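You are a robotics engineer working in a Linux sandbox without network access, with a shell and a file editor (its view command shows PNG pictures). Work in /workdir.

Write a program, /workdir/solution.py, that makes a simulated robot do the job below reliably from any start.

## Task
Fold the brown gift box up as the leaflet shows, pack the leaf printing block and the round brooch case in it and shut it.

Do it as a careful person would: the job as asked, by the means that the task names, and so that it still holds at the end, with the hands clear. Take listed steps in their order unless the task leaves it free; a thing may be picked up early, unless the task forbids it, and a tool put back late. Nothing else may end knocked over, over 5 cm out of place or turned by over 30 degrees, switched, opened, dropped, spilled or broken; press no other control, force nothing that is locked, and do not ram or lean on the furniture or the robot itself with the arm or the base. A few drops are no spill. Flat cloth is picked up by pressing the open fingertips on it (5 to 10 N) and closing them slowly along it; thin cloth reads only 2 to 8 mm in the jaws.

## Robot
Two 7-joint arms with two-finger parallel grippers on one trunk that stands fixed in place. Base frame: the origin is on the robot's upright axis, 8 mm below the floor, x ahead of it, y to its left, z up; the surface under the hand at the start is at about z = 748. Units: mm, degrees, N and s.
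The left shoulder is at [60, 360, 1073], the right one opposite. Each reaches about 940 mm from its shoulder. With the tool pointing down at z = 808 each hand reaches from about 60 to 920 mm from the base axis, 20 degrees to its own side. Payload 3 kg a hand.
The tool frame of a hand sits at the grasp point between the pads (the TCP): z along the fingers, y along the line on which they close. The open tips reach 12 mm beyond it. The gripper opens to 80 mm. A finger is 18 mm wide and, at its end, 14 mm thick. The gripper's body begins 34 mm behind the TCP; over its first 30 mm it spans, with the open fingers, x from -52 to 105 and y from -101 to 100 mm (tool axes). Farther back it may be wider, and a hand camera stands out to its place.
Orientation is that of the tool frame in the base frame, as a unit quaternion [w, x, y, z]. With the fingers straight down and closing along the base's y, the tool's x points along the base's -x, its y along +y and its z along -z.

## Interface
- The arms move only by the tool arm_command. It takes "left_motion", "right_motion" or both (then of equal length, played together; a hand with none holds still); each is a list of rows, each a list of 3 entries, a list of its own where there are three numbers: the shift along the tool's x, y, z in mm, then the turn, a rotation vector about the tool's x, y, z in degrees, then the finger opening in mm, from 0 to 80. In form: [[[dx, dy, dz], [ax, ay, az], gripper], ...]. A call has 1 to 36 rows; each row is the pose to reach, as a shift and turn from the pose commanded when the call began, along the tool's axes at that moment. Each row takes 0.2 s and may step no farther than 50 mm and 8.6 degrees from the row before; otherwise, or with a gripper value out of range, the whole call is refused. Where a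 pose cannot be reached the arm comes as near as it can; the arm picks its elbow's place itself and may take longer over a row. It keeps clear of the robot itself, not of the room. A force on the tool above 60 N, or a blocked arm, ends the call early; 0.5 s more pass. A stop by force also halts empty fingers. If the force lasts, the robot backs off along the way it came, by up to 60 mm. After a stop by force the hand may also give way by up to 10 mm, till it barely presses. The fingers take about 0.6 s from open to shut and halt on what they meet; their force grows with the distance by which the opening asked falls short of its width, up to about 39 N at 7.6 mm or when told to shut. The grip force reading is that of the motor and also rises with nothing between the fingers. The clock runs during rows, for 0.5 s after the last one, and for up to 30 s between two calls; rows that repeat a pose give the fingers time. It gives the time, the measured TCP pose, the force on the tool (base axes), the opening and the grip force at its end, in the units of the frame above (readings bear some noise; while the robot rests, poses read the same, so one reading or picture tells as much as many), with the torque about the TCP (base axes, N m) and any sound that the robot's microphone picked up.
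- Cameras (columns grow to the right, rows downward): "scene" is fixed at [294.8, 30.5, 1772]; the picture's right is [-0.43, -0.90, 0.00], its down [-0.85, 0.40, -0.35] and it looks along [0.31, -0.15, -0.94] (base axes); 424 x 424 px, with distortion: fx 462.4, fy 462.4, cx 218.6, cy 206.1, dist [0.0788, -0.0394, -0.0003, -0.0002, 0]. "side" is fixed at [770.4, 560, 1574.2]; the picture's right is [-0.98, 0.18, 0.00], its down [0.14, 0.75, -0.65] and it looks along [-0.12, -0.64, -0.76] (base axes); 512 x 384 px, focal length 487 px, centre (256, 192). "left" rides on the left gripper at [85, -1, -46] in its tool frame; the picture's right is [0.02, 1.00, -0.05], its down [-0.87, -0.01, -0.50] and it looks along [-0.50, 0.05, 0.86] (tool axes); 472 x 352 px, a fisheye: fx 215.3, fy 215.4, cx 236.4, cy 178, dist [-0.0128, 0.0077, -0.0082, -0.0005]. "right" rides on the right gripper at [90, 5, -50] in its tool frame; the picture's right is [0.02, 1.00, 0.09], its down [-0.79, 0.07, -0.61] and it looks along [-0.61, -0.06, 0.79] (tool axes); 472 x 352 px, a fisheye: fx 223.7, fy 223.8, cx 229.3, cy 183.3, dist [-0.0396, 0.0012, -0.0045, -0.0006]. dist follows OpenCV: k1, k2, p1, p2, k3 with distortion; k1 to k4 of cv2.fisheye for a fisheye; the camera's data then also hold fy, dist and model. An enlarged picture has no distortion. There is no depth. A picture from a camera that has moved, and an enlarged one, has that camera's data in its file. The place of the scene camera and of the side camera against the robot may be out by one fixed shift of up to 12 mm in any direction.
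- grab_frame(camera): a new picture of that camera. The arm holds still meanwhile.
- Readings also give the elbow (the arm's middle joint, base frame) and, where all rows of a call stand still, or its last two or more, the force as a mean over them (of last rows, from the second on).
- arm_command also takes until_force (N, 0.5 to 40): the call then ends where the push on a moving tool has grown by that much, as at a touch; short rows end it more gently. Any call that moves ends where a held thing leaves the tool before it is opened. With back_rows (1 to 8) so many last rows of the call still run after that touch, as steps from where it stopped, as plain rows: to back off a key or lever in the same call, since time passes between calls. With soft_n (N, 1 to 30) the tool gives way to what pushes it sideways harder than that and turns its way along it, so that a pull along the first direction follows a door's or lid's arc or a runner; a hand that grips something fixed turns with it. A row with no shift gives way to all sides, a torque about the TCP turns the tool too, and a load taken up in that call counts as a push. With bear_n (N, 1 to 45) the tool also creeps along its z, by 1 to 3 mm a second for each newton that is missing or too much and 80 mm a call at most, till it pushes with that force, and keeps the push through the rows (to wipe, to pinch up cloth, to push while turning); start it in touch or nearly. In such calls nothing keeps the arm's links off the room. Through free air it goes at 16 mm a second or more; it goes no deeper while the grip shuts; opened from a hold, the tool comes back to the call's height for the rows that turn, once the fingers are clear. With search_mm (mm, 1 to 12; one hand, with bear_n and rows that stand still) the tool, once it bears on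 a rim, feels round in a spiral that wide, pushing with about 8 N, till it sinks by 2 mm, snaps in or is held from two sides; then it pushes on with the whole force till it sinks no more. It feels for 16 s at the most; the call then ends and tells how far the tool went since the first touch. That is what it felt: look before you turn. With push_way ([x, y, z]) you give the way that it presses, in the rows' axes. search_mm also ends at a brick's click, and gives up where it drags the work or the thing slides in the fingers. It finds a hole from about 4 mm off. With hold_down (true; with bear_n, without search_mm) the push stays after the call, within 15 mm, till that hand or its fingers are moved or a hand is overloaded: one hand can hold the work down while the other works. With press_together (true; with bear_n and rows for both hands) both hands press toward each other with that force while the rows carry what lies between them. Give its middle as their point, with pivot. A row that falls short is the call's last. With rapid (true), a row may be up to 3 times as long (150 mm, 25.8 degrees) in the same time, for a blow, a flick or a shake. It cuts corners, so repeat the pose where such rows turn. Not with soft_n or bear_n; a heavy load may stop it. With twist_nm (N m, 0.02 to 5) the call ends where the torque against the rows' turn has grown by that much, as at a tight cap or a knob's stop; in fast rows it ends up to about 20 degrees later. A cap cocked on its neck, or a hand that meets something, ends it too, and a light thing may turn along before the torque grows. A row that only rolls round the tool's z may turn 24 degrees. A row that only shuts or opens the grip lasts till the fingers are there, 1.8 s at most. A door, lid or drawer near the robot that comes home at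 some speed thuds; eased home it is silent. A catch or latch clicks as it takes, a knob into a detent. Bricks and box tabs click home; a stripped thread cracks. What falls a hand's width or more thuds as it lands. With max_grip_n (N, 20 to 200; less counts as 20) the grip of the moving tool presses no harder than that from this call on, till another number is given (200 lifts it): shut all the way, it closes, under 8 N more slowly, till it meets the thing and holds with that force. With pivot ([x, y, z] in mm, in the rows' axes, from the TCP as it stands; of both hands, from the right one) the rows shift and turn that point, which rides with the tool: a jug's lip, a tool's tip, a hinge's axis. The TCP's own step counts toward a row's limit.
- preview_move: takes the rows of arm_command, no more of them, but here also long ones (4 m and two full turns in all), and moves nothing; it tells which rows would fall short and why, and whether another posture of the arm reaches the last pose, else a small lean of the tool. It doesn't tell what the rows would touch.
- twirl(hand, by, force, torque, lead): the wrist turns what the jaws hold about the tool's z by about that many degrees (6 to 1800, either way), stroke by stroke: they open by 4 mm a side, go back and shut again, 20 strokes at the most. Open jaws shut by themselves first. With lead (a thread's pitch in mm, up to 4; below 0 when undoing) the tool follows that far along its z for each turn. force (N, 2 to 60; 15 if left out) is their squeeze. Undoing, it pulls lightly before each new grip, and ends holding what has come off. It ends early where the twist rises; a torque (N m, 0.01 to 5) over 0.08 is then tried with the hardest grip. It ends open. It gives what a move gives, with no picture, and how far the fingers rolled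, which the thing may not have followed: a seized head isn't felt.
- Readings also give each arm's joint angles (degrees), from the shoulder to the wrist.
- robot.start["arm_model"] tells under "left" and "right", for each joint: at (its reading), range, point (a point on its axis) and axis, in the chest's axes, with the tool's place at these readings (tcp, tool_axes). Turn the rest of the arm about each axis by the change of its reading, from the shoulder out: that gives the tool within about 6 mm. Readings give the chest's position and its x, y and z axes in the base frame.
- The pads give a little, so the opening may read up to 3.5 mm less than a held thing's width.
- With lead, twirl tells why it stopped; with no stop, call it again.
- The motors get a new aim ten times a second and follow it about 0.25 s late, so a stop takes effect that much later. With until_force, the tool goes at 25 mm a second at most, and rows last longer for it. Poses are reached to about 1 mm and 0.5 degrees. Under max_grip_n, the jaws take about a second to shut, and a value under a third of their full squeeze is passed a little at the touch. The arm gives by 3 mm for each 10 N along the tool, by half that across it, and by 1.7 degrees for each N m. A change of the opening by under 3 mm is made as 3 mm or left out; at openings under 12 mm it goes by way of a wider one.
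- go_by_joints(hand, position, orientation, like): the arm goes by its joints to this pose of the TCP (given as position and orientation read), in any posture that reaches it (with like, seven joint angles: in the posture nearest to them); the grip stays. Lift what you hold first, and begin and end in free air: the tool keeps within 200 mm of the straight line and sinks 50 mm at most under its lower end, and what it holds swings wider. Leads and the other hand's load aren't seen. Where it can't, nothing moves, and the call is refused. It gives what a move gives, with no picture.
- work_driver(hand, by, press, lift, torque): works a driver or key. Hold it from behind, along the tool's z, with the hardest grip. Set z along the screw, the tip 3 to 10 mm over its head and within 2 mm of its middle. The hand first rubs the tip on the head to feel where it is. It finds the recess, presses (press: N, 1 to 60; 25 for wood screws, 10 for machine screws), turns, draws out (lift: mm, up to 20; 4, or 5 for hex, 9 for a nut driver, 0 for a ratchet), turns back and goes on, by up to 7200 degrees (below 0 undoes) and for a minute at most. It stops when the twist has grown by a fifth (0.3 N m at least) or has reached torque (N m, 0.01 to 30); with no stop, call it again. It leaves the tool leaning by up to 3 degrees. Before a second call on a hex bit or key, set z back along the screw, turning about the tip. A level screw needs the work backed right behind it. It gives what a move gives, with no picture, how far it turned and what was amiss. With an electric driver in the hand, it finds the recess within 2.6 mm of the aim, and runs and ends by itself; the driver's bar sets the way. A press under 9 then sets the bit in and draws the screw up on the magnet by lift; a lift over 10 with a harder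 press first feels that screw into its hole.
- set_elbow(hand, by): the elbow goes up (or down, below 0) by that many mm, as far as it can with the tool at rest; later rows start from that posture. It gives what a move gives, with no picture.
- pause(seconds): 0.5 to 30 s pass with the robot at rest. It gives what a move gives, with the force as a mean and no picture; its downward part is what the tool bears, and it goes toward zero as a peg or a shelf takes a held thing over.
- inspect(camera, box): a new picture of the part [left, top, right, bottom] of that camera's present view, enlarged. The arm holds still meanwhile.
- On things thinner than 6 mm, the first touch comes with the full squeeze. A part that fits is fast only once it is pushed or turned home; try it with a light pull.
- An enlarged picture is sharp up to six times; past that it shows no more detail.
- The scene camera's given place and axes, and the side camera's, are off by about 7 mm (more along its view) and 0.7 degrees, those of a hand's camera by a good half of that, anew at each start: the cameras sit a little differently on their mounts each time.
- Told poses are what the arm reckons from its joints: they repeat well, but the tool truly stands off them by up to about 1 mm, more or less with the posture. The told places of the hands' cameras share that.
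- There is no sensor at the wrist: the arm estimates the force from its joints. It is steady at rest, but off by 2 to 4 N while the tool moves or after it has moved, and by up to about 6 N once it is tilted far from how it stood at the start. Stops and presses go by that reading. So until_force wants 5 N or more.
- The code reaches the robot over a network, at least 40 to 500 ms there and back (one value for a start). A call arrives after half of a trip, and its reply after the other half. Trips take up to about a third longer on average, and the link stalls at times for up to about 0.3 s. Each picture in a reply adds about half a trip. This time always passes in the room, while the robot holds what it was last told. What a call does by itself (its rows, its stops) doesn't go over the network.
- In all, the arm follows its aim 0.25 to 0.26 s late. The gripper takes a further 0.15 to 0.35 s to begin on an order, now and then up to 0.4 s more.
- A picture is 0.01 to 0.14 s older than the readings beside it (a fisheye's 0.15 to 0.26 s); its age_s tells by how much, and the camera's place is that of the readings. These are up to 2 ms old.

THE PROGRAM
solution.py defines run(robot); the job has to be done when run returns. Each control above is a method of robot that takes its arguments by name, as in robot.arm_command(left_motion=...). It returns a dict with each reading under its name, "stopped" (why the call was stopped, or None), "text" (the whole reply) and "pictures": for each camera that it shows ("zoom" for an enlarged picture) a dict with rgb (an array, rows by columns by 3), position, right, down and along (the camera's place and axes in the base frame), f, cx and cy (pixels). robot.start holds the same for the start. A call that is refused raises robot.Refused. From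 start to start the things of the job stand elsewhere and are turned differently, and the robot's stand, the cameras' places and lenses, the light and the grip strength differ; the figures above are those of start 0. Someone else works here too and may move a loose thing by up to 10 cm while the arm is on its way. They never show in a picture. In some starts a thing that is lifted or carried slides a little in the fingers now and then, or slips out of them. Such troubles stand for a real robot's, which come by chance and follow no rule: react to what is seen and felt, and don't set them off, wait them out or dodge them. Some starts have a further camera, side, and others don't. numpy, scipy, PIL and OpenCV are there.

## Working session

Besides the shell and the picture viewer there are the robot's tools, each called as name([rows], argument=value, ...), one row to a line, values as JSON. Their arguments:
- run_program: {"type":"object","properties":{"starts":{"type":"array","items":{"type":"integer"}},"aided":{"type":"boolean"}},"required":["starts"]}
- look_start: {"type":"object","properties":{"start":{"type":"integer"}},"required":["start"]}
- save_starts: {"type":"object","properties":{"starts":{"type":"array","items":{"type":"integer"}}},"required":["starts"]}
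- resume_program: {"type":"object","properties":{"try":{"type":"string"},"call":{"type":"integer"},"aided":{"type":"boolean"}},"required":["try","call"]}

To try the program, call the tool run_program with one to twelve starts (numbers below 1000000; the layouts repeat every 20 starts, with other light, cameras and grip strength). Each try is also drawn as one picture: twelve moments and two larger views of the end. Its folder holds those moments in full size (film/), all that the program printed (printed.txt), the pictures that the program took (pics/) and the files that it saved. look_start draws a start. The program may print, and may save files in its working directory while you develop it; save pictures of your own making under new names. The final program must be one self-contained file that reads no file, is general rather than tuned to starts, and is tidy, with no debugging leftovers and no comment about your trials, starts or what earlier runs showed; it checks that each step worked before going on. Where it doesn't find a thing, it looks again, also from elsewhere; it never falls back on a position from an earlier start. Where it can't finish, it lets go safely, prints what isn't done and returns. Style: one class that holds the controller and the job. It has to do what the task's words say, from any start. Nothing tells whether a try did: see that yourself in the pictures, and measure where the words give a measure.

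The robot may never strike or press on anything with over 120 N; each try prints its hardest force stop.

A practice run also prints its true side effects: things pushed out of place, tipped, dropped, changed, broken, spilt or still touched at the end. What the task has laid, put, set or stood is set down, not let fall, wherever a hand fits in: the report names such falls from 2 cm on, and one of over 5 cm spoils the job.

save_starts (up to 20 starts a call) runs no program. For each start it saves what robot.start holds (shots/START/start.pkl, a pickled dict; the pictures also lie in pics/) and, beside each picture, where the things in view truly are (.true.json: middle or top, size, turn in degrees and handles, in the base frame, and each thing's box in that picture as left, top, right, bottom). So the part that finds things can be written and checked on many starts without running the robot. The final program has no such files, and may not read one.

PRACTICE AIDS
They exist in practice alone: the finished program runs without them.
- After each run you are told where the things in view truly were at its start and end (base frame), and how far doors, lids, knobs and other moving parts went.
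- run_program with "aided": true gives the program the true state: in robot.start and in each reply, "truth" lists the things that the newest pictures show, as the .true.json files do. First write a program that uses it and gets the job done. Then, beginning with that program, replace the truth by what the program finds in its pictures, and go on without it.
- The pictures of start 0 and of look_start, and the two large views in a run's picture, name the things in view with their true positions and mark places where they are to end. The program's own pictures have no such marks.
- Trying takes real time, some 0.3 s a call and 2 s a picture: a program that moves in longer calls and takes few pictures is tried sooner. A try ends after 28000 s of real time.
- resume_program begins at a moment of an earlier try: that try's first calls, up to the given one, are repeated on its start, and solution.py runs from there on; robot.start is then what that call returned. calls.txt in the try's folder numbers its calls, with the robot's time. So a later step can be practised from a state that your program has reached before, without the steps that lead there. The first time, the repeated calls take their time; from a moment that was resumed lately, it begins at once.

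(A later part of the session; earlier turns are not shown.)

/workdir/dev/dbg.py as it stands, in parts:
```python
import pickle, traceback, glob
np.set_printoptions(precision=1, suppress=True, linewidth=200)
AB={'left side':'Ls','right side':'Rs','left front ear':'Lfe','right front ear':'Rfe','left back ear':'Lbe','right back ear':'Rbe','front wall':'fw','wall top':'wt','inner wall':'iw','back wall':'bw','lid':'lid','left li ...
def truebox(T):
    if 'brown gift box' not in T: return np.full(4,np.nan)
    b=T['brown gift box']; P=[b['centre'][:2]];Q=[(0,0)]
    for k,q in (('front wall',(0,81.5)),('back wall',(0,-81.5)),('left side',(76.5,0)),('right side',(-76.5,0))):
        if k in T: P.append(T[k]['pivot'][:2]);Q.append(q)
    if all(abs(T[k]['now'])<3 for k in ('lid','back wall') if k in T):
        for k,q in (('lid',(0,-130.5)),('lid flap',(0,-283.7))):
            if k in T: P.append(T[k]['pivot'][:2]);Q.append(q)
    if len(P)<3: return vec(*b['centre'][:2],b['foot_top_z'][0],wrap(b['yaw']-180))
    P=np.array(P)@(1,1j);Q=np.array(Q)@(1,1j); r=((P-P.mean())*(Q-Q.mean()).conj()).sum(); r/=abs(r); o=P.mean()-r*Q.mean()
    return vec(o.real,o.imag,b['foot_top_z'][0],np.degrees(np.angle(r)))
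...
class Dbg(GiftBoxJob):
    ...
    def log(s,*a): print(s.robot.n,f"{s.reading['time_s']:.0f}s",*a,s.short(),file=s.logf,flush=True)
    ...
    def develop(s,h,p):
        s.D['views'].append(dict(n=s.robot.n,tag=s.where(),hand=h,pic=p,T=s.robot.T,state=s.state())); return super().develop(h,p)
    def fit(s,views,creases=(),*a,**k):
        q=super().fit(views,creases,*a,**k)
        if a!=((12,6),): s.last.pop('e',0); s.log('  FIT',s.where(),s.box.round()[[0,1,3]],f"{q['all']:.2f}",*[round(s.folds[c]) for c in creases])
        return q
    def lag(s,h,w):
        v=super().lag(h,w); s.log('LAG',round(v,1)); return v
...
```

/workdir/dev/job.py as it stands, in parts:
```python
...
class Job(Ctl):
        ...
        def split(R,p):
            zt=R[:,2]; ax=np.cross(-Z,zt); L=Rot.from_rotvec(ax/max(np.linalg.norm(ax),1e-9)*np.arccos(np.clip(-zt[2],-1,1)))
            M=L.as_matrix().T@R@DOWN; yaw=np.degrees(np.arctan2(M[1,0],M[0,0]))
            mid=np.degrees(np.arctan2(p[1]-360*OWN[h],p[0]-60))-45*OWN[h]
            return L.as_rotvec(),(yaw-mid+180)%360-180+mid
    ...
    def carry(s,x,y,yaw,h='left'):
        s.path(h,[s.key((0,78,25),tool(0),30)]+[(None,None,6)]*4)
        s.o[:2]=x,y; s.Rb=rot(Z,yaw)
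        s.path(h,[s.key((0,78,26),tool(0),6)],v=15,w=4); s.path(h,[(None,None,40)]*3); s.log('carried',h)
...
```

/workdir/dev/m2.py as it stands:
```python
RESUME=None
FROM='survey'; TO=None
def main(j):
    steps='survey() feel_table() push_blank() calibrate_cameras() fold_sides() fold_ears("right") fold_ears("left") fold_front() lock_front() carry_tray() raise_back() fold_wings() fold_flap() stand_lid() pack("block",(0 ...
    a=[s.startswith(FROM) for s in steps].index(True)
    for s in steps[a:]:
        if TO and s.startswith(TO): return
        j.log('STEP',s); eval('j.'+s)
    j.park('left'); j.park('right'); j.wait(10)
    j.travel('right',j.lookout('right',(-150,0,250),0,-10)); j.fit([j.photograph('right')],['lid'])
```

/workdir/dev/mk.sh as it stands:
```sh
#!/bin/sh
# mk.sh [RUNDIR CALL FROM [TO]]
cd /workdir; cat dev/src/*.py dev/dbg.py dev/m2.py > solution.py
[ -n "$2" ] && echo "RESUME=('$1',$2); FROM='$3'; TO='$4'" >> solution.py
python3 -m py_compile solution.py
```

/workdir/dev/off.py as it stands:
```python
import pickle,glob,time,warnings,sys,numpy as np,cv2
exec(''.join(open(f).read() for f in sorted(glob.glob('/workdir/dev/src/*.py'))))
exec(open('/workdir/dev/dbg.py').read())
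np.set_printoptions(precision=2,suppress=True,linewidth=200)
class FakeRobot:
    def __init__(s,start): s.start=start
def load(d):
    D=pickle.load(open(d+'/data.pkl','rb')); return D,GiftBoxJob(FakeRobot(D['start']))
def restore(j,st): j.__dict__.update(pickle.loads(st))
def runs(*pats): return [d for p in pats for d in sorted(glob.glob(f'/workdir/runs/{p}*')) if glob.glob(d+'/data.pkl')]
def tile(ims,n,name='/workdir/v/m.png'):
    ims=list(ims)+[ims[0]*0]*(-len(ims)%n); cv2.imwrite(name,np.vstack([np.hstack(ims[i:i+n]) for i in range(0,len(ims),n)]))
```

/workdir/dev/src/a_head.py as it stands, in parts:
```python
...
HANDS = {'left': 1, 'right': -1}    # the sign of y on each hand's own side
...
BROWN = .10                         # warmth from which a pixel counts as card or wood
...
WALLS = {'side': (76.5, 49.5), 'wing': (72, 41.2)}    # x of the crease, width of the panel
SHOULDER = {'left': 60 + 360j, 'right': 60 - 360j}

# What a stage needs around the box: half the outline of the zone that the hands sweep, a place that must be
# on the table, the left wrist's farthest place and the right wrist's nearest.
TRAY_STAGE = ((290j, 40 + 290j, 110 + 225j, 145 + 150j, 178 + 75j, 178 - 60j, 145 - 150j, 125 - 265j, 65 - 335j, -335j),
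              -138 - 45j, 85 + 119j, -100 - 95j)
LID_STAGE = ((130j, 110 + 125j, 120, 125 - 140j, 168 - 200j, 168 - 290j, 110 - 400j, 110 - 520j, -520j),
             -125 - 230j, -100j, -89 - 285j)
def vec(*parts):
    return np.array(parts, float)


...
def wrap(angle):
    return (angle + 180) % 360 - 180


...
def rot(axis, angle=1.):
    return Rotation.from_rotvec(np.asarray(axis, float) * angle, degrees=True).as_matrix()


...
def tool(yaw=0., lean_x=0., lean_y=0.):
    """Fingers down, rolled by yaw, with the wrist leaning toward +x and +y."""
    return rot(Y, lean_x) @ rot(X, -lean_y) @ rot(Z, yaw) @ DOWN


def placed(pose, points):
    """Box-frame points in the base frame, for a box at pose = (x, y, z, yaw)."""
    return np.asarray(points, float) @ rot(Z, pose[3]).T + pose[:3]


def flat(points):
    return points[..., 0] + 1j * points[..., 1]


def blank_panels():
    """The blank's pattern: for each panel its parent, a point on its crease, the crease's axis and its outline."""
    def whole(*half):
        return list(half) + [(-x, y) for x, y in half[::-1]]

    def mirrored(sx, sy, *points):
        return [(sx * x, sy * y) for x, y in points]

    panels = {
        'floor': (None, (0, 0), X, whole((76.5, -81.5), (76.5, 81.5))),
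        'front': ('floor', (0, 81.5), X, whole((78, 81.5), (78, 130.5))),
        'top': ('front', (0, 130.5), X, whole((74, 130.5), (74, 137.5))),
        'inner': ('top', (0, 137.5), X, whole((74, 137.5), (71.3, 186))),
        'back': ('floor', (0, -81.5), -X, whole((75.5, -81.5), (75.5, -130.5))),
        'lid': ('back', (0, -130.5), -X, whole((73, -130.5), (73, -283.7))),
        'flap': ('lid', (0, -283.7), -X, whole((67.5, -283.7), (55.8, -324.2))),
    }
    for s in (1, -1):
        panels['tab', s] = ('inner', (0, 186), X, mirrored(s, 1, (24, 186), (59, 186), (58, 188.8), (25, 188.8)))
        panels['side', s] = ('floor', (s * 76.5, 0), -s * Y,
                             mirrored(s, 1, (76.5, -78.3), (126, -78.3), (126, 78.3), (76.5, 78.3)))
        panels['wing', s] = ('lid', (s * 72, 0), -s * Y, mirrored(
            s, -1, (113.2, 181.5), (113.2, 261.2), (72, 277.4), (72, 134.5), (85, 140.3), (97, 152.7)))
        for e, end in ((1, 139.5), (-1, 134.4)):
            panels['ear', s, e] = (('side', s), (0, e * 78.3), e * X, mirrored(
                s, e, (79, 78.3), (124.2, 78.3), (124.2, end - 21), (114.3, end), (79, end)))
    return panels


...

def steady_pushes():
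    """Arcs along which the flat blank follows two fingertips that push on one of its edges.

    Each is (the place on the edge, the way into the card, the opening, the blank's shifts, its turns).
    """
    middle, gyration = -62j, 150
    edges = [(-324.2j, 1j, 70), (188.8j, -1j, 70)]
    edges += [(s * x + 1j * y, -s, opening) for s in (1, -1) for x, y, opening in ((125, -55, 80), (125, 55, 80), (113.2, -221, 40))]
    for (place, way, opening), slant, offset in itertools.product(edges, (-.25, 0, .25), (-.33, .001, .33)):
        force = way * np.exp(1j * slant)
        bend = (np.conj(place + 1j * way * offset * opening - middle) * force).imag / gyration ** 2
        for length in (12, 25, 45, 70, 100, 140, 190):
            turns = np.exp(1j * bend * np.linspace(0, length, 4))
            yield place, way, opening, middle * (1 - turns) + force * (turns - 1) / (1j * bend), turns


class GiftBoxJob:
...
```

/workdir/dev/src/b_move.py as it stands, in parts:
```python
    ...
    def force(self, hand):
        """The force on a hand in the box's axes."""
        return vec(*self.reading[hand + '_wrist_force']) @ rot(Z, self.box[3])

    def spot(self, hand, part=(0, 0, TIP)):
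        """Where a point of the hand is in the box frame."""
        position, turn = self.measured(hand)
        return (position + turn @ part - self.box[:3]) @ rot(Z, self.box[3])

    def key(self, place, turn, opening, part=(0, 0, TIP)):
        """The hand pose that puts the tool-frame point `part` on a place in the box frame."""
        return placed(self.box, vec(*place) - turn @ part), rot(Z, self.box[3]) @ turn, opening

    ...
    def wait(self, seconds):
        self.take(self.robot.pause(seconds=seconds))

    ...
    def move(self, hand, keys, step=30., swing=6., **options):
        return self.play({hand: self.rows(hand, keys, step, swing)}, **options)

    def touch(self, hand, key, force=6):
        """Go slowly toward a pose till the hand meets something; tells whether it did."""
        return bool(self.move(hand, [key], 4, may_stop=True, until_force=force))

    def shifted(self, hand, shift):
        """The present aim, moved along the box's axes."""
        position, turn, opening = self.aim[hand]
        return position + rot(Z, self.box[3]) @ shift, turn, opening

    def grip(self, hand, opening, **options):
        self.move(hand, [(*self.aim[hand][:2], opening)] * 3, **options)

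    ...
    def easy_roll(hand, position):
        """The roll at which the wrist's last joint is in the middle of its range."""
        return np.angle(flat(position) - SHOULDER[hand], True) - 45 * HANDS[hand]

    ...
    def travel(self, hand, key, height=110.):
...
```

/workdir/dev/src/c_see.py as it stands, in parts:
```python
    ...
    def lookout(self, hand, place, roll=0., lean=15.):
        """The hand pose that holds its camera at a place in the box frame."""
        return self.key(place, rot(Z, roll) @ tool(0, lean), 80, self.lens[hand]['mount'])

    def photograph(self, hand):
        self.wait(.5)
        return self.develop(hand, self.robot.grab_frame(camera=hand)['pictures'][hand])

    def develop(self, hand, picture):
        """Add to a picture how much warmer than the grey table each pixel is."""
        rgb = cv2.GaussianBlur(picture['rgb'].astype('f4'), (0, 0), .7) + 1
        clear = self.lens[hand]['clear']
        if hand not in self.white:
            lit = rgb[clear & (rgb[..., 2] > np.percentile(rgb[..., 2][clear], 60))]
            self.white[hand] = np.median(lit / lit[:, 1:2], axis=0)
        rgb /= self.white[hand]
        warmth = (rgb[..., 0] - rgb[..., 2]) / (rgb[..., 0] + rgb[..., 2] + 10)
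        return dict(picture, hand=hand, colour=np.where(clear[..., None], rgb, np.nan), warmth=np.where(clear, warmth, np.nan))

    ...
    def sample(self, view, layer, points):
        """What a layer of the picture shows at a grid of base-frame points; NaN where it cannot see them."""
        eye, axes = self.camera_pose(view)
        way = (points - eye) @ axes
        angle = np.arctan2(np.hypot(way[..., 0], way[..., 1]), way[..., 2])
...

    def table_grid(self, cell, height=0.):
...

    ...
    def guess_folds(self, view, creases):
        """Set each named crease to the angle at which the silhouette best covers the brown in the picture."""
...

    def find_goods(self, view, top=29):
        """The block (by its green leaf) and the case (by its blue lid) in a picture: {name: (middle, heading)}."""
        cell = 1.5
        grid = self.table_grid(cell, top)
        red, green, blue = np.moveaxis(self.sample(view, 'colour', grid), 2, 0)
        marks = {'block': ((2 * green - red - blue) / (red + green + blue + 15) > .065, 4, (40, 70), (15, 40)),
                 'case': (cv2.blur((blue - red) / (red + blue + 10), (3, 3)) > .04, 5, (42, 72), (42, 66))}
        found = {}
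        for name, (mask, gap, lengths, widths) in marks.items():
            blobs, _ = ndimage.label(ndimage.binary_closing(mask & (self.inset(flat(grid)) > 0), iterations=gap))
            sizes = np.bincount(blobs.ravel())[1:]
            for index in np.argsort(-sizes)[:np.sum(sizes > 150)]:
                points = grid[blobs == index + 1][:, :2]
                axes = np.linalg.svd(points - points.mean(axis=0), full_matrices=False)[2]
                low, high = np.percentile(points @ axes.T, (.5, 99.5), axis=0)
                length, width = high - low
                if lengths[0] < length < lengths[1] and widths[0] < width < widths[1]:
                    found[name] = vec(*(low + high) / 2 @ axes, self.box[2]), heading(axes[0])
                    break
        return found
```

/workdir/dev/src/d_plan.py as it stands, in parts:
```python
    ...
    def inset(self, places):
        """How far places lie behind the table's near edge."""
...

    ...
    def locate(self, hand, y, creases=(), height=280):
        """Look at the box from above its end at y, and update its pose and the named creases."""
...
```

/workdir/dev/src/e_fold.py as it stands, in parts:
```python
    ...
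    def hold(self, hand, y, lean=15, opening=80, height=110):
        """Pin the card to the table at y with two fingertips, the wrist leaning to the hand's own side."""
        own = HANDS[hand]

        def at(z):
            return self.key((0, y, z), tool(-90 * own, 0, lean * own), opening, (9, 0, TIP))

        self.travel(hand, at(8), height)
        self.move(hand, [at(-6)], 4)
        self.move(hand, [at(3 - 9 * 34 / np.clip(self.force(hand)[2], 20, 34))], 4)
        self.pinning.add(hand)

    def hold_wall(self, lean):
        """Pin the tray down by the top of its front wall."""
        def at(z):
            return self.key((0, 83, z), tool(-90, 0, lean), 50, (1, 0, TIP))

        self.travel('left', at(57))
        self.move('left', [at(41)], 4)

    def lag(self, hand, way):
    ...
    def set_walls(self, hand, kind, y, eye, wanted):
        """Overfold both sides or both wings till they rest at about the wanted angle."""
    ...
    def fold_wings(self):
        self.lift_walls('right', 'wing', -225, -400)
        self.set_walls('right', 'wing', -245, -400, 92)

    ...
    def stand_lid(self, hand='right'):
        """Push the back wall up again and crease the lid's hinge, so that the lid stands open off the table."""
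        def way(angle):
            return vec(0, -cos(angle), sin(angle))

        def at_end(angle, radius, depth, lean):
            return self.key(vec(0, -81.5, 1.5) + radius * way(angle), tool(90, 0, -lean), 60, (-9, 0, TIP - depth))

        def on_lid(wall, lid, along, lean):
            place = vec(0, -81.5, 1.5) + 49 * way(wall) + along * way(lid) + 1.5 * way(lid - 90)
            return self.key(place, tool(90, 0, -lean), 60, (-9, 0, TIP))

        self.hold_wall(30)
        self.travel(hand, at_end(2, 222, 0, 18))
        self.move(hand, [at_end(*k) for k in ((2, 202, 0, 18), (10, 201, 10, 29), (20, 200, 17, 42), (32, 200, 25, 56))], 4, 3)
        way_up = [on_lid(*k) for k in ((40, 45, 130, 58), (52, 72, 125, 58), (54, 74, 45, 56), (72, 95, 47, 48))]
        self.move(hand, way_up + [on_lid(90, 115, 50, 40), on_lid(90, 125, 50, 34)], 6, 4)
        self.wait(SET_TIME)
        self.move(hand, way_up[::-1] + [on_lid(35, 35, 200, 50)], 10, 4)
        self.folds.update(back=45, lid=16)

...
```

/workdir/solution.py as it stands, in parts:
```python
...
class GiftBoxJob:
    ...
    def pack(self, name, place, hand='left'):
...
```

```bash
cd /workdir && cat > dev/gd.py <<'E'
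exec(open('/workdir/dev/off.py').read())
import json
warnings.simplefilter('ignore')
NM={'block':'leaf printing block','case':'round brooch case'}
def cases():
    for n in list(range(20))+list(range(40,60)):
        st=pickle.load(open(f'/workdir/shots/{n}/start.pkl','rb')); j=GiftBoxJob(FakeRobot(st))
        T={}
        for f in glob.glob(f'/workdir/shots/{n}/pics/*.true.json'):
            L=json.load(open(f)); L=L if isinstance(L,list) else L.get('things',L)
            T.update({t['name']:t for t in L})
        if 'brown gift box' not in T: continue
        j.box[2]=T['brown gift box']['foot_top_z'][0]; j.edge=(1,200)
        for h in HANDS: yield f'{n}{h[0]}',j,j.develop(h,st['pictures'][h]),T
    for d in runs('03','04','05'):
        try: D,j=load(d)
        except Exception: continue
        for v in D['views']:
            if 'state' in v and ('look_for' in v['tag'] or 'calibrate' in v['tag'] and d.split('/')[-1][:3]=='041'):
                restore(j,v['state']); yield d.split('/')[-1][9:]+f"_{v['n']}",j,j.develop(v['hand'],v['pic']),v['T']
E
cat > dev/t5.py <<'E'
exec(open('/workdir/dev/gd.py').read())
ims=[]
for tag,j,v,T in cases():
    if not all(k in T for k in NM.values()): continue
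    row=[]
    for k in NM.values():
        t=T[k]; x,y=np.mgrid[-45:45,-55:55]
        g=placed(vec(*t['centre'][:2],t['foot_top_z'][1],t['yaw']+90),np.dstack([x,y,0*x]))
        row.append(j.sample(v,'colour',g))
    im=np.hstack(row)
    if np.isnan(row[0]).mean()>.1 and np.isnan(row[1]).mean()>.1: continue
    im=np.nan_to_num(im).clip(0,255).astype('u1')[...,::-1].copy(); cv2.putText(im,tag,(2,10),0,.4,(0,255,255)); ims.append(im)
print(len(ims)); tile(ims,7)
E
python3 dev/t5.py
```

```text
64
```

View /workdir/v/m.png

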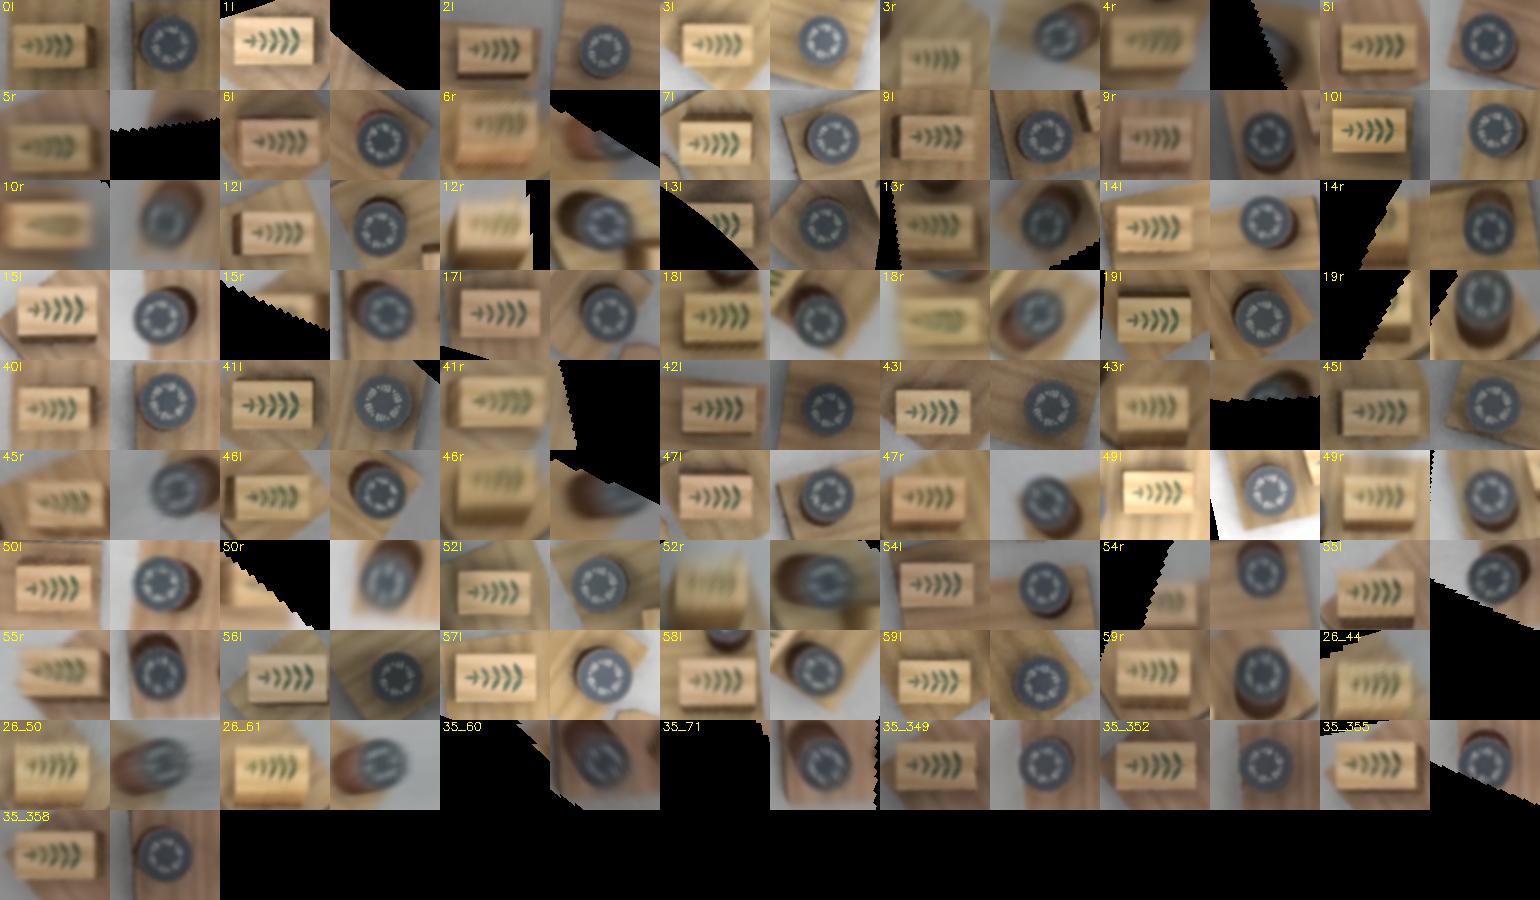

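```bash
cd /workdir && python3 - <<'E'
p='dev/src/c_see.py'; s=open(p).read()
a=s.index("    def find_goods(")
s=s[:a]+'''    def find_good(self, view, name, top):
        """Where a picture best shows the face of one of the goods at that height: (likeness, middle, heading)."""
        grid = self.table_grid(2, top)
        warmth = self.sample(view, 'warmth', grid)
        light = np.log(np.nan_to_num(self.sample(view, 'colour', grid)[..., 0], nan=100))
        hue = cv2.blur(np.nan_to_num(warmth), (15, 15))
        contrast = cv2.blur(light ** 2, (27, 27)) - cv2.blur(light, (27, 27)) ** 2
        possible = (hue > BROWN if name == 'block' else hue < BROWN / 2) & (contrast > .003)
        possible &= (cv2.blur(np.isnan(warmth).astype('f4'), (27, 27)) < .03) & (self.inset(flat(grid)) > 0)
        face, best = good_face(name), (0, None, 0)
        for angle in range(0, 360, 4 if name == 'block' else 360):
            turned = cv2.warpAffine(face, cv2.getRotationMatrix2D((26, 26), angle, 1), (53, 53))
            weight = turned[..., 1] / turned[..., 1].sum()
            pattern = turned[..., 0] - (turned[..., 0] * weight).sum()
            spread = cv2.filter2D(light ** 2, -1, weight) - cv2.filter2D(light, -1, weight) ** 2
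            likeness = cv2.filter2D(light, -1, pattern * weight) / np.sqrt((pattern ** 2 * weight).sum() * (abs(spread) + 1e-3))
            _, score, _, (column, row) = cv2.minMaxLoc(likeness * possible)
            if score > best[0]:
                best = score, grid[row, column], angle
        return best

'''
open(p,'w').write(s)
p='dev/src/a_head.py'; s=open(p).read()
s=s.replace('''def steady_pushes():''','''def good_face(name):
    """How bright the top of one of the goods is, in cells of 2 mm, and how much each cell counts."""
    x, y = np.mgrid[-52:53:2, -52:53:2]
    if name == 'block':
        leaf = (abs(x) < 28) & (abs(y) < np.minimum(2.5 + (x + 28) / 4.5, 12))
        layers = ((abs(x) < 38.5) & (abs(y) < 23.5)) - 1.2 * leaf, (abs(x) < 44) & (abs(y) < 29)
    else:
        radius = np.hypot(x, y)
        layers = (radius > 27) + .7 * (abs(radius - 13.5) < 2.5), radius < 33
    return cv2.GaussianBlur(np.dstack(layers).astype('f4'), (0, 0), 1)


def steady_pushes():''')
open(p,'w').write(s)
E
cat > dev/t6.py <<'E'
exec(open('/workdir/dev/gd.py').read())
R={k:[] for k in NM}; t0=time.process_time(); n=0
for tag,j,v,T in cases():
    if not all(k in T for k in NM.values()) or tag[-1]=='r': continue
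    for name,k in NM.items():
        t=T[k]; c=vec(*t['centre'][:2],t['foot_top_z'][1]); x,y=np.mgrid[-40:40,-40:40]
        vis=np.isnan(j.sample(v,'warmth',c+np.dstack([x,y,0*x]))).mean()<.05
        sc,p,a=j.find_good(v,name,29); n+=1
        d=np.linalg.norm((p-c)[:2]) if p is not None else 999
        ins=j.inset; j.inset=lambda P: np.minimum(ins(P),abs(P-flat(c))-30)
        s2=j.find_good(v,name,29)[0]; del j.inset
        R[name].append((tag,vis,round(sc,2),round(d),round(wrap(a-t['yaw']-180)),round(s2,2)))
for k,r in R.items():
    print(k,' '.join(f"{t}:{s}/{d}/{a if k=='block' else ''}/{s2}" for t,v,s,d,a,s2 in r if v)); print('  hidden',[(t,s,d) for t,v,s,d,a,s2 in r if not v])
print((time.process_time()-t0)/n)
E
python3 dev/t6.py
```

```text
Still running in the background as job /tmp/bash_jobs.1000/6b6d29e78616 (pid 5434).
```

```bash
kill -- -$(cat /tmp/bash_jobs.1000/6b6d29e78616/pid); cd /workdir && python3 - <<'E'
p='dev/src/c_see.py'; s=open(p).read()
a=s.index("    def find_good(")
s=s[:a]+'''    def find_good(self, view, name, top):
        """Where a picture best shows the face of one of the goods at that height: (likeness, middle, heading)."""
        face, middle = good_face(name), vec(*view['position'][:2], self.box[2] + top)
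        for span, step in ((340, 20), (70, 3)):
            x, y = np.mgrid[-span:span:2, -span:span:2]
            grid = middle + np.dstack([x, y, 0 * x])
            warmth = self.sample(view, 'warmth', grid)
            light = np.nan_to_num(np.log(self.sample(view, 'colour', grid)[..., 0] / 100))
            hue = cv2.blur(np.nan_to_num(warmth), (15, 15))
            possible = hue > BROWN if name == 'block' else hue < BROWN / 2
            possible &= (cv2.blur(np.isnan(warmth).astype('f4'), (27, 27)) < .03) & (self.inset(flat(grid)) > 0)
            matches = []
            for angle in range(0, 360, step if name == 'block' else 360):
                pattern, weight = cv2.split(cv2.warpAffine(face, cv2.getRotationMatrix2D((26, 26), angle, 1), (53, 53)))
                weight /= weight.sum()
                pattern -= (pattern * weight).sum()
                spread = abs(cv2.filter2D(light ** 2, -1, weight) - cv2.filter2D(light, -1, weight) ** 2) + .002
                likeness = cv2.filter2D(light, -1, pattern * weight) / np.sqrt((pattern ** 2 * weight).sum() * spread)
                _, score, _, (column, row) = cv2.minMaxLoc(likeness * possible)
                matches.append((score, row, column, angle))
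            score, row, column, angle = max(matches)
            middle = grid[row, column]
        return score, middle, angle

'''
open(p,'w').write(s)
E
nproc; time timeout 500 python3 dev/t6.py
```

```text
2
block 0l:0.72/10/2/0.52 1l:0.79/5/0/0.44 2l:0.69/3/0/0.46 3l:0.63/6/1/0.46 5l:0.77/4/1/0.5 6l:0.74/9/0/0.45 7l:0.65/11/-1/0.38 9l:0.65/5/-2/0.54 10l:0.7/10/1/0.52 12l:0.66/8/1/0.41 14l:0.81/3/0/0.47 15l:0.69/6/1/0.56 17l:0.78/7/1/0.41 18l:0.76/7/-1/0.54 19l:0.63/5/-1/0.5 40l:0.69/7/-1/0.54 41l:0.73/3/0/0.49 42l:0.75/6/0/0.52 43l:0.72/7/1/0.47 45l:0.75/10/1/0.47 46l:0.77/3/0/0.41 47l:0.68/5/-1/0.44 49l:0.54/7/1/0.5 50l:0.78/4/1/0.4 52l:0.59/8/-179/0.43 54l:0.7/2/0/0.45 55l:0.71/5/1/0.43 56l:0.75/11/-1/0.51 57l:0.72/3/1/0.51 58l:0.75/7/-1/0.45 59l:0.61/8/-1/0.43 26_44:0.76/11/0/0.49 26_50:0.7/4/3/0.37 26_61:0.78/5/0/0.4 35_349:0.77/0/1/0.47 35_352:0.81/1/1/0.44 35_355:0.79/2/1/0.48 35_358:0.83/1/1/0.47
  hidden [('4l', 0.48, 315), ('8l', 0.48, 354), ('11l', 0.4, 381), ('13l', 0.47, 451), ('16l', 0.44, 384), ('44l', 0.77, 8), ('48l', 0.5, 350), ('51l', 0.42, 462), ('53l', 0.45, 416), ('26_47', 0.53, 531), ('26_55', 0.4, 85), ('26_58', 0.39, 289), ('33_36', 0.4, 417), ('33_39', 0.3, 623), ('33_42', 0.38, 391), ('35_60', 0.39, 423), ('35_63', 0.32, 715), ('35_66', 0.35, 419), ('35_71', 0.4, 127), ('35_74', 0.36, 408), ('35_77', 0.34, 413)]
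case 0l:0.69/5//0.48 2l:0.81/6//0.44 3l:0.83/4//0.45 5l:0.79/5//0.48 6l:0.83/5//0.54 7l:0.78/6//0.45 9l:0.72/2//0.44 10l:0.75/12//0.39 12l:0.66/6//0.46 13l:0.81/1//0.38 14l:0.69/6//0.49 15l:0.6/8//0.45 17l:0.6/4//0.42 18l:0.62/13//0.27 19l:0.53/6//0.4 40l:0.71/5//0.49 41l:0.64/3//0.38 42l:0.89/4//0.43 43l:0.81/6//0.42 45l:0.66/8//0.51 46l:0.67/5//0.43 47l:0.76/2//0.48 49l:0.75/7//0.47 50l:0.65/7//0.47 52l:0.63/6//0.41 54l:0.75/7//0.43 56l:0.9/12//0.42 57l:0.53/3//0.43 58l:0.62/19//0.32 59l:0.82/9//0.4 26_50:0.31/359//0.31 26_61:0.3/206//0.3 35_60:0.38/22//0.16 35_71:0.69/1//0.24 35_349:0.85/2//0.41 35_352:0.86/1//0.38 35_358:0.78/1//0.36
  hidden [('1l', 0.51, 281), ('4l', 0.44, 323), ('8l', 0.45, 328), ('11l', 0.49, 286), ('16l', 0.46, 576), ('44l', 0.39, 280), ('48l', 0.37, 286), ('51l', 0.21, 606), ('53l', 0.42, 375), ('55l', 0.67, 24), ('26_44', 0.28, 163), ('26_47', 0.37, 524), ('26_55', 0.3, 157), ('26_58', 0.15, 343), ('33_36', 0.35, 343), ('33_39', 0.41, 690), ('33_42', 0.33, 351), ('35_63', 0.4, 592), ('35_66', 0.36, 425), ('35_74', 0.47, 426), ('35_77', 0.1, 699), ('35_355', 0.59, 9)]
0.7281055365338983
real	1m27.026s
user	1m25.719s
sys	0m0.944s
```

```bash
cd /workdir && python3 - <<'E'
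p='dev/src/c_see.py'; s=open(p).read()
s=s.replace("""            light = np.nan_to_num(np.log(self.sample(view, 'colour', grid)[..., 0] / 100))
""","""            light = np.nan_to_num(np.log(self.sample(view, 'colour', grid) / 100) @ (2.5, -1.5, 0))
            light = cv2.GaussianBlur(light.astype('f4'), (0, 0), 1.3 if name == 'block' else .5)
""")
open(p,'w').write(s)
p='dev/src/a_head.py'; s=open(p).read()
s=s.replace("- 1.2 * leaf,","- 1.7 * leaf,").replace("(0, 0), 1)\n\n\ndef steady","(0, 0), 1.5 if name == 'block' else 1)\n\n\ndef steady").replace(".7 * (abs(radius - 13.5)",".5 * (abs(radius - 14)")
open(p,'w').write(s)
E
timeout 500 python3 dev/t6.py | grep -v hidden
```

```text
block 0l:0.8/10/2/0.59 1l:0.86/5/0/0.5 2l:0.76/5/0/0.63 3l:0.7/6/1/0.55 5l:0.85/4/1/0.53 6l:0.78/9/0/0.66 7l:0.71/11/-1/0.56 9l:0.72/6/1/0.52 10l:0.75/10/1/0.55 12l:0.74/9/-2/0.58 14l:0.87/2/0/0.55 15l:0.82/8/1/0.57 17l:0.86/7/1/0.53 18l:0.86/7/-1/0.58 19l:0.74/5/2/0.56 40l:0.8/7/-1/0.64 41l:0.86/5/0/0.56 42l:0.88/6/0/0.69 43l:0.83/7/1/0.45 45l:0.83/10/1/0.65 46l:0.83/3/0/0.54 47l:0.76/5/-1/0.52 49l:0.58/35/178/0.58 50l:0.88/4/1/0.51 52l:0.61/9/-179/0.38 54l:0.74/4/0/0.51 55l:0.85/5/1/0.56 56l:0.84/11/2/0.51 57l:0.83/3/1/0.66 58l:0.79/7/-1/0.55 59l:0.69/8/-1/0.53 26_44:0.72/11/0/0.51 26_50:0.5/252/6/0.5 26_61:0.79/5/0/0.54 35_349:0.85/0/-2/0.47 35_352:0.86/1/1/0.55 35_355:0.86/2/1/0.54 35_358:0.89/1/1/0.56
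case 0l:0.88/4//0.48 2l:0.91/6//0.54 3l:0.9/4//0.46 5l:0.93/5//0.51 6l:0.91/7//0.55 7l:0.9/6//0.46 9l:0.89/2//0.49 10l:0.9/12//0.48 12l:0.9/7//0.39 13l:0.89/1//0.42 14l:0.85/4//0.51 15l:0.82/4//0.48 17l:0.85/4//0.49 18l:0.84/8//0.43 19l:0.86/3//0.43 40l:0.88/5//0.5 41l:0.88/3//0.42 42l:0.92/4//0.5 43l:0.93/6//0.47 45l:0.88/7//0.52 46l:0.87/5//0.33 47l:0.88/1//0.5 49l:0.88/6//0.5 50l:0.9/5//0.49 52l:0.87/6//0.45 54l:0.85/5//0.49 56l:0.94/12//0.46 57l:0.81/1//0.45 58l:0.75/11//0.47 59l:0.94/9//0.43 26_50:0.37/258//0.37 26_61:0.48/208//0.48 35_60:0.44/671//0.44 35_71:0.85/1//0.39 35_349:0.94/0//0.4 35_352:0.93/1//0.4 35_358:0.91/1//0.41
0.7149816347542373
```

```bash
cd /workdir && python3 - <<'E'
p='dev/src/c_see.py'; s=open(p).read()
s=s.replace("""            light = np.nan_to_num(np.log(self.sample(view, 'colour', grid) / 100) @ (2.5, -1.5, 0))
            light = cv2.GaussianBlur(light.astype('f4'), (0, 0), 1.3 if name == 'block' else .5)
""","""            light = np.log(self.sample(view, 'colour', grid) / 100) @ ((1, 0, 0) if name == 'block' else (2.5, -1.5, 0))
            light = cv2.GaussianBlur(np.nan_to_num(light).astype('f4'), (0, 0), .9)
""")
open(p,'w').write(s)
p='dev/src/a_head.py'; s=open(p).read()
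s=s.replace("- 1.7 * leaf,","- 1.1 * leaf,").replace("1.5 if name == 'block' else 1)","1.3)").replace("leaf = (abs(x) < 28) &","leaf = (abs(x + 1) < 27) &").replace("(x + 28) / 4.5, 12)","(x + 28) / 4, 12.5)")
open(p,'w').write(s)
E
timeout 500 python3 dev/t6.py | grep -v hidden
```

```text
block 0l:0.72/10/2/0.47 1l:0.83/5/0/0.44 2l:0.73/3/0/0.46 3l:0.66/6/1/0.4 5l:0.79/6/1/0.51 6l:0.76/10/0/0.45 7l:0.68/11/-1/0.37 9l:0.67/6/-2/0.55 10l:0.73/10/1/0.55 12l:0.69/8/1/0.41 14l:0.85/2/0/0.44 15l:0.73/8/1/0.41 17l:0.83/7/1/0.48 18l:0.76/9/-1/0.53 19l:0.68/5/-1/0.52 40l:0.7/7/-1/0.51 41l:0.79/3/0/0.46 42l:0.81/6/0/0.54 43l:0.77/7/1/0.49 45l:0.79/10/1/0.48 46l:0.78/3/0/0.4 47l:0.73/5/-1/0.43 49l:0.57/7/1/0.48 50l:0.8/4/1/0.41 52l:0.61/8/-179/0.47 54l:0.74/4/0/0.45 55l:0.71/5/1/0.49 56l:0.8/11/-1/0.52 57l:0.77/3/1/0.49 58l:0.76/7/-1/0.41 59l:0.66/7/-1/0.45 26_44:0.8/11/0/0.39 26_50:0.73/4/3/0.38 26_61:0.81/5/0/0.38 35_349:0.79/2/-2/0.46 35_352:0.86/1/1/0.46 35_355:0.82/2/1/0.47 35_358:0.84/1/1/0.44
case 0l:0.9/4//0.51 2l:0.93/6//0.55 3l:0.92/4//0.49 5l:0.94/5//0.54 6l:0.93/7//0.59 7l:0.92/6//0.49 9l:0.92/2//0.49 10l:0.92/12//0.52 12l:0.91/7//0.41 13l:0.92/1//0.44 14l:0.88/4//0.53 15l:0.84/4//0.51 17l:0.87/5//0.52 18l:0.86/8//0.46 19l:0.88/3//0.45 40l:0.89/5//0.52 41l:0.89/3//0.45 42l:0.94/4//0.51 43l:0.94/6//0.5 45l:0.89/7//0.56 46l:0.9/5//0.35 47l:0.91/1//0.52 49l:0.9/6//0.53 50l:0.91/5//0.52 52l:0.88/6//0.47 54l:0.87/5//0.52 56l:0.95/12//0.5 57l:0.84/1//0.48 58l:0.79/13//0.5 59l:0.94/9//0.45 26_50:0.38/258//0.38 26_61:0.51/208//0.51 35_60:0.45/671//0.45 35_71:0.87/1//0.39 35_349:0.95/0//0.43 35_352:0.94/1//0.41 35_358:0.92/1//0.42
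0.6706591511779662
```

```bash
cd /workdir && cat > dev/t7.py <<'E'
exec(open('/workdir/dev/gd.py').read())
for n in list(range(20)):
    T={}
    for f in glob.glob(f'/workdir/shots/{n}/pics/*.true.json'):
        L=json.load(open(f)); L=L if isinstance(L,list) else L.get('things',L); T.update({t['name']:t for t in L})
    if not all(k in T for k in NM.values()): print(n,'-'); continue
    b,c=(T[k] for k in NM.values()); pb,pc=flat(np.array(b['centre'])),flat(np.array(c['centre']))
    rel=(pc-pb)/np.exp(1j*np.radians(b['yaw']))
    oth=[(k,t['centre'][:2],t['size'],t['yaw']) for k,t in T.items() if 'gift' not in k and k not in NM.values() and 'board' not in k]
    print(n,pb,pc,'reach',round(abs(pb-SHOULDER['left'])),round(abs(pc-SHOULDER['left'])),'rel',np.round(rel),oth)
E
python3 dev/t7.py
```

```text
0 (658+158j) (561+231j) reach 631 517 rel (-121+11j) []
1 (510+138j) (453+234j) reach 502 413 rel (-55-97j) []
2 (513+226j) (414+262j) reach 472 367 rel (31+101j) []
3 (575+52j) (536+140j) reach 600 524 rel (73-63j) []
4 (464+168j) (418+233j) reach 447 380 rel (-24-76j) []
5 (610+148j) (571+251j) reach 589 522 rel (107+24j) []
6 (716+124j) (665+235j) reach 697 618 rel (57-108j) []
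7 (483+124j) (558+225j) reach 484 516 rel (-104-71j) []
8 (391+210j) (373+318j) reach 363 316 rel (-93+57j) []
9 (556+278j) (474+274j) reach 503 423 rel (81+14j) []
10 (568+182j) (700+154j) reach 538 672 rel (19+134j) []
11 (413+115j) (336+96j) reach 430 382 rel (-20+77j) []
12 (647+211j) (579+151j) reach 606 560 rel (64+65j) []
13 (357+49j) (401+109j) reach 430 423 rel (7-74j) []
14 (584+203j) (574+75j) reach 547 588 rel (-30+125j) []
15 (563+298j) (595+192j) reach 507 561 rel (-99-50j) []
16 (442+141j) (353+83j) reach 440 403 rel (-66+84j) []
17 (433+239j) (467+132j) reach 392 467 rel (-112-7j) []
18 (713+195j) (773+166j) reach 674 739 rel (-10-66j) []
19 (479+214j) (574+249j) reach 444 526 rel (-89-48j) []
```

```bash
cd /workdir && cat > dev/src/f_pack.py <<'E'
    # ---------------------------------------------------------------- packing

    def look_for(self, name, hand='left'):
        """Find one of the goods and look at it from straight above: its place and heading in the box frame."""
        for place in (170j, 170 + 240j, -40 + 380j, 120 - 20j, -100 + 60j):
            for height in (380, 260, 260, 260):
                roll = self.easy_roll(hand, placed(self.box, lifted(place, 0))) - self.box[3] - 70
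                self.travel(hand, self.lookout(hand, lifted(place, height), roll, 12), 200)
                found = self.find_good(self.photograph(hand), name)
                if not found:
                    break
                if height < 300 and abs(found[0] - place) < 20:
                    return found
                place = found[0]
        raise RuntimeError(f'the {name} is not to be found')

    @staticmethod
    def choose_grip(name, lying):
        """How to take one of the goods: (the fingers' room beside the other one and the tray's walls, the hand's roll)."""
        def room(roll):
            corners = (vec(-9, 0, 9)[:, None] + 1j * (GOODS[name]['opening'] / 2 + vec(0, 7, 14))).ravel()
            fingers = middle + np.r_[corners, -corners] * np.exp(1j * np.radians(roll))
            gaps = [abs(outside(fingers, 76.5, 78)) - 4]
            for other, (place, angle) in lying.items():
                own = (fingers - place) / np.exp(1j * np.radians(angle))
                if other != name:
                    gaps.append(outside(own, 40, 24) if other == 'block' else abs(own) - 28)
            return min(np.min(gaps), 12)

        middle, along = lying[name]
        rolls = [wrap(2 * along + 90) / 2 - 45] if name == 'block' else range(-150, 31, 10)
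        roll = max(rolls, key=lambda roll: room(roll) - abs(roll + 80) / 50)
        return room(roll), roll

    def take_up(self, name, place, roll, hand='left'):
        """Go down over one of the goods, if it still lies there, and grip it. Tells whether it is in the hand."""
        def at(z):
            return self.key(lifted(place, z), tool(roll), GOODS[name]['opening'])

        self.travel(hand, at(105))
        found = self.find_good(self.photograph(hand), name)
        if found and abs(found[0] - place) > 14:
            return False
        self.move(hand, [at(60)], 12)
        if not self.touch(hand, at(-6)) or self.spot(hand)[2] > 15.5:
            return False
        self.move(hand, [at(self.spot(hand)[2] + 7)])
        self.grip(hand, 0)
        return 5 < GOODS[name]['opening'] - self.reading[hand + '_width'] < 26

    def carry_to(self, place, roll, hand='left'):
        """Carry what the hand holds, low except over the tray, and lower it till it stands. Tells whether it is still held."""
        def at(where, z):
            return self.key(lifted(where, z), tool(roll), 0)

        here = self.spot(hand)
        far = here[1] > 150 > place.imag
        keys = [self.shifted(hand, ((45 if far else 73) - here[2]) * Z)]
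        keys += [at(place.real + 150j, z) for z in (45, 73) if far] + [at(place, 73)] * 2
        if not self.move(hand, keys, 14, 6, may_stop=True):
            self.touch(hand, at(place, 0))
        self.wait(1)
        return self.reading[hand + '_width'] > 30

    def pack_one(self, name, place, roll, hand='left'):
        """Bring one of the goods to its place in the tray; tells whether it was set down there."""
        done = self.take_up(name, place, roll) and self.carry_to(GOODS[name]['place'], GOODS[name]['roll'])
        if done and self.spot(hand)[2] > 19:
            self.carry_to(place, roll)
            done = False
        self.grip(hand, min(self.reading[hand + '_width'] + 9, 80))
        self.move(hand, [self.shifted(hand, 70 * Z)], 12)
        return done

    def pack_goods(self):
        def clear_of_the_lid(name):
            place, angle = lying[name]
            half = (29, 29) if name == 'case' else abs(rot(Z, angle)[:2, :2]) @ (40, 24)
            return abs(place.real) + half[0] < 64 and -80 + half[1] < place.imag < 66 - half[1]

        set_down = set()
        for _ in range(10):
            self.locate('left', 110, ['back', 'lid'], 330)
            lying = {name: self.look_for(name) for name in GOODS}
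            grips = {name: self.choose_grip(name, lying) for name in GOODS}
            loose = [name for name in GOODS if not clear_of_the_lid(name) or name not in set_down and grips[name][0] > 0]
            if not loose:
                return
            name = max(loose, key=lambda name: min(grips[name][0], 4))
            set_down.discard(name)
            if self.pack_one(name, lying[name][0], grips[name][1]):
                set_down.add(name)
        raise RuntimeError('the goods do not go into the tray')

E
python3 - <<'E'
p='/workdir/dev/src/c_see.py'; s=open(p).read()
a=s.index("    def find_good(")
s=s[:a]+'''    def find_good(self, view, name):
        """Where a picture shows the face of one of the goods: its place and heading in the box frame, or None."""
        face, middle = good_face(name), flat((view['position'] - self.box[:3]) @ rot(Z, self.box[3]))
        for span, step in ((340, 20), (70, 3)):
            x, y = np.mgrid[-span:span:2, -span:span:2]
            grid = placed(self.box, lifted(middle, 28) + np.dstack([x, y, 0 * x]))
            warmth = self.sample(view, 'warmth', grid)
            light = np.log(self.sample(view, 'colour', grid) / 100) @ GOODS[name]['channels']
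            light = cv2.GaussianBlur(np.nan_to_num(light).astype('f4'), (0, 0), .9)
            hue = cv2.blur(np.nan_to_num(warmth), (15, 15))
            possible = hue > BROWN if name == 'block' else hue < BROWN / 2
            possible &= cv2.blur(np.isnan(warmth).astype('f4'), (27, 27)) < .03
            possible &= (self.inset(flat(grid)) > 0) & (abs(flat(grid) - SHOULDER['left']) < 850)
            matches = []
            for angle in range(0, 360, step if name == 'block' else 360):
                pattern, weight = cv2.split(cv2.warpAffine(face, cv2.getRotationMatrix2D((26, 26), angle, 1), (53, 53)))
                weight /= weight.sum()
                pattern -= (pattern * weight).sum()
                spread = abs(cv2.filter2D(light ** 2, -1, weight) - cv2.filter2D(light, -1, weight) ** 2) + .002
                likeness = cv2.filter2D(light, -1, pattern * weight) / np.sqrt((pattern ** 2 * weight).sum() * spread)
                _, score, _, (column, row) = cv2.minMaxLoc(likeness * possible)
                matches.append((score, row, column, angle))
            score, row, column, angle = max(matches)
            middle += x[row, column] + 1j * y[row, column]
        return (middle, angle) if score > GOODS[name]['likeness'] else None

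'''
s=s.replace("""        clear = self.lens[hand]['clear']
        if hand not in self.white:""","""        clear = self.lens[hand]['clear'].copy()
        position, turn, _ = self.aim['left' if hand == 'right' else 'right']
        for *part, radius in HAND_BALLS:
            centre = np.array([picture['right'], picture['down'], picture['along']]) @ (position + turn @ part - picture['position'])
            clear &= self.lens[hand]['rays'] @ centre < np.sqrt(abs(centre @ centre - radius ** 2))
        if hand not in self.white:""").replace('"""Add to a picture how much warmer than the grey table each pixel is."""','"""Add to a picture how much warmer than the grey table each pixel is, leaving out both hands."""')
open(p,'w').write(s)
p='/workdir/dev/src/a_head.py'; s=open(p).read()
s=s.replace("""SHOULDER = {'left': 60 + 360j, 'right': 60 - 360j}
""","""SHOULDER = {'left': 60 + 360j, 'right': 60 - 360j}
HAND_BALLS = [(0, y, -62, 40) for y in (-70, -25, 25, 70)] + [(80, 0, -62, 34), (0, 0, -125, 52), (0, 0, -195, 62)]

# For each of the goods: its place in the tray, the hand's roll and opening for it, and how it is told in a picture.
GOODS = {'block': {'place': 12 + 25j, 'roll': 0, 'opening': 61, 'channels': (1, 0, 0), 'likeness': .55},
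         'case': {'place': -20 - 41j, 'roll': -90, 'opening': 70, 'channels': (2.5, -1.5, 0), 'likeness': .66}}
""").replace('''def blank_panels():''','''def lifted(place, z):
    return vec(place.real, place.imag, z)


def outside(places, half_length, half_width):
    """About how far places are outside a rectangle round the origin."""
    return np.maximum(abs(places.real) - half_length, abs(places.imag) - half_width)


def blank_panels():''')
open(p,'w').write(s)
p='/workdir/dev/src/e_fold.py'; s=open(p).read()
s=s.replace("""        self.move(hand, [at(-6)], 4)
        self.move(hand, [at(3 - 9 * 34 / np.clip(self.force(hand)[2], 20, 34))], 4)
        self.pinning.add(hand)
""","""        self.pinning.add(hand)
        z = -6
        for _ in range(3):
            self.move(hand, [at(z)], 4)
            if self.force(hand)[2] > 30:
                break
            z -= min((34 - self.force(hand)[2]) / 2.4, 7)
""").replace("""        self.move('left', [at(41)], 4)
""","""        self.pinning.add('left')
        self.move('left', [at(41)], 4)
""").replace("""        self.set_walls('right', 'wing', -245, -400, 92)""","""        self.hold('left', -145, 12, 42)
        self.locate('right', -400, [('wing', 1), ('wing', -1)])
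        self.set_walls('right', 'wing', -245, -400, 92)""").replace("""        self.hold_wall(30)
""","""        self.hold_wall(30)
        self.locate(hand, -380, ['flap'])
""")
open(p,'w').write(s)
p='/workdir/dev/m2.py'; s=open(p).read()
s=s.replace('pack("block",(0,-25)) pack("case",(0,33))','pack_goods()')
open(p,'w').write(s)
p='/workdir/dev/dbg.py'; s=open(p).read()
s=s.replace("    def lag(s,h,w):","""    def find_good(s,v,name):
        f=super().find_good(v,name); t=s.robot.T.get({'block':'leaf printing block','case':'round brooch case'}[name])
        tr=t and (np.round(flat((vec(*t['centre'])-s.box[:3])@rot(Z,s.box[3]))),round(wrap(t['yaw']-s.box[3]-180)),round(t['foot_top_z'][0]-s.box[2]),t['tilt'])
        s.log('GOOD',name,f and (np.round(f[0]),wrap(f[1])),tr); return f
    def lag(s,h,w):""")
s=s.replace("np.set_printoptions(precision=1,","np.set_printoptions(legacy='1.25',precision=1,")
open(p,'w').write(s)
E
python3 -c "import numpy; print(numpy.__version__)"
cat > dev/t8.py <<'E'
exec(open('/workdir/dev/gd.py').read())
D,j=load(runs('044')[0])
for v in D['views']:
    restore(j,v['state']); w=j.develop(v['hand'],v['pic']); cr=['back','lid'] if 'look_for' in v['tag'] else []
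    j.fit([w],(),(12,6)); j.guess_folds(w,cr); g=[j.folds.get(c) for c in cr]; q=j.fit([w],cr,(12,6,4))
    print(v['n'],round(q['all'],2),j.box-truebox(v['T']),g,[round(j.folds[c]) for c in cr], [j.find_good(w,k) for k in GOODS if cr])
E
python3 dev/t8.py
```

```text
2.3.5
236 1.0 [ 0.31 -1.36 -0.7  -0.06] [] [] []
243 1.0 [-0.04 -1.25 -0.7  -0.13] [] [] []
267 0.77 [ 0.36 -1.1  -1.7  -0.12] [] [] []
279 0.85 [ 0.47 -1.22 -0.71 -0.14] [] [] []
287 0.91 [ 1.32 -0.86 -0.72 -0.19] [] [] []
295 0.96 [ 1.31 -1.02 -0.69 -0.33] [] [] []
303 1.0 [-1.96 -0.71 -0.7   0.25] [] [] []
311 0.72 [-0.42 -1.18 -0.68  0.03] [] [] []
319 0.83 [ 1.17 -1.32 -0.7  -0.23] [] [] []
327 0.99 [ 1.12 -1.19 -0.71 -0.24] [] [] []
335 1.0 [ 1.08 -0.28 -0.7  -0.33] [] [] []
349 1.0 [-1.29 -1.53 -0.7  -0.28] [40, 15] [43, 2] [((107.44491591554369+314.2827731623396j), 255), ((129.44491591554367+206.28277316233957j), 0)]
352 1.0 [-1.81 -1.42 -0.7  -0.24] [40, 15] [44, 23] [((107.91283183110943+313.7293828743608j), 255), ((131.91283183110943+205.72938287436077j), 0)]
355 0.91 [-1.67 -1.77 -0.68  0.04] [40, 15] [43, 8] [((112.77584542544342+315.74632771516235j), 255), None]
358 0.92 [ 0.18  2.23 -0.68 -0.54] [45, 15] [40, 11] [((104.54670985743878+314.7780287550439j), 255), ((128.54670985743877+202.77802875504392j), 0)]
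```

```bash
cd /workdir
dev/mk.sh 044_start35 335 stand_lid
```

```text
(no output)
```

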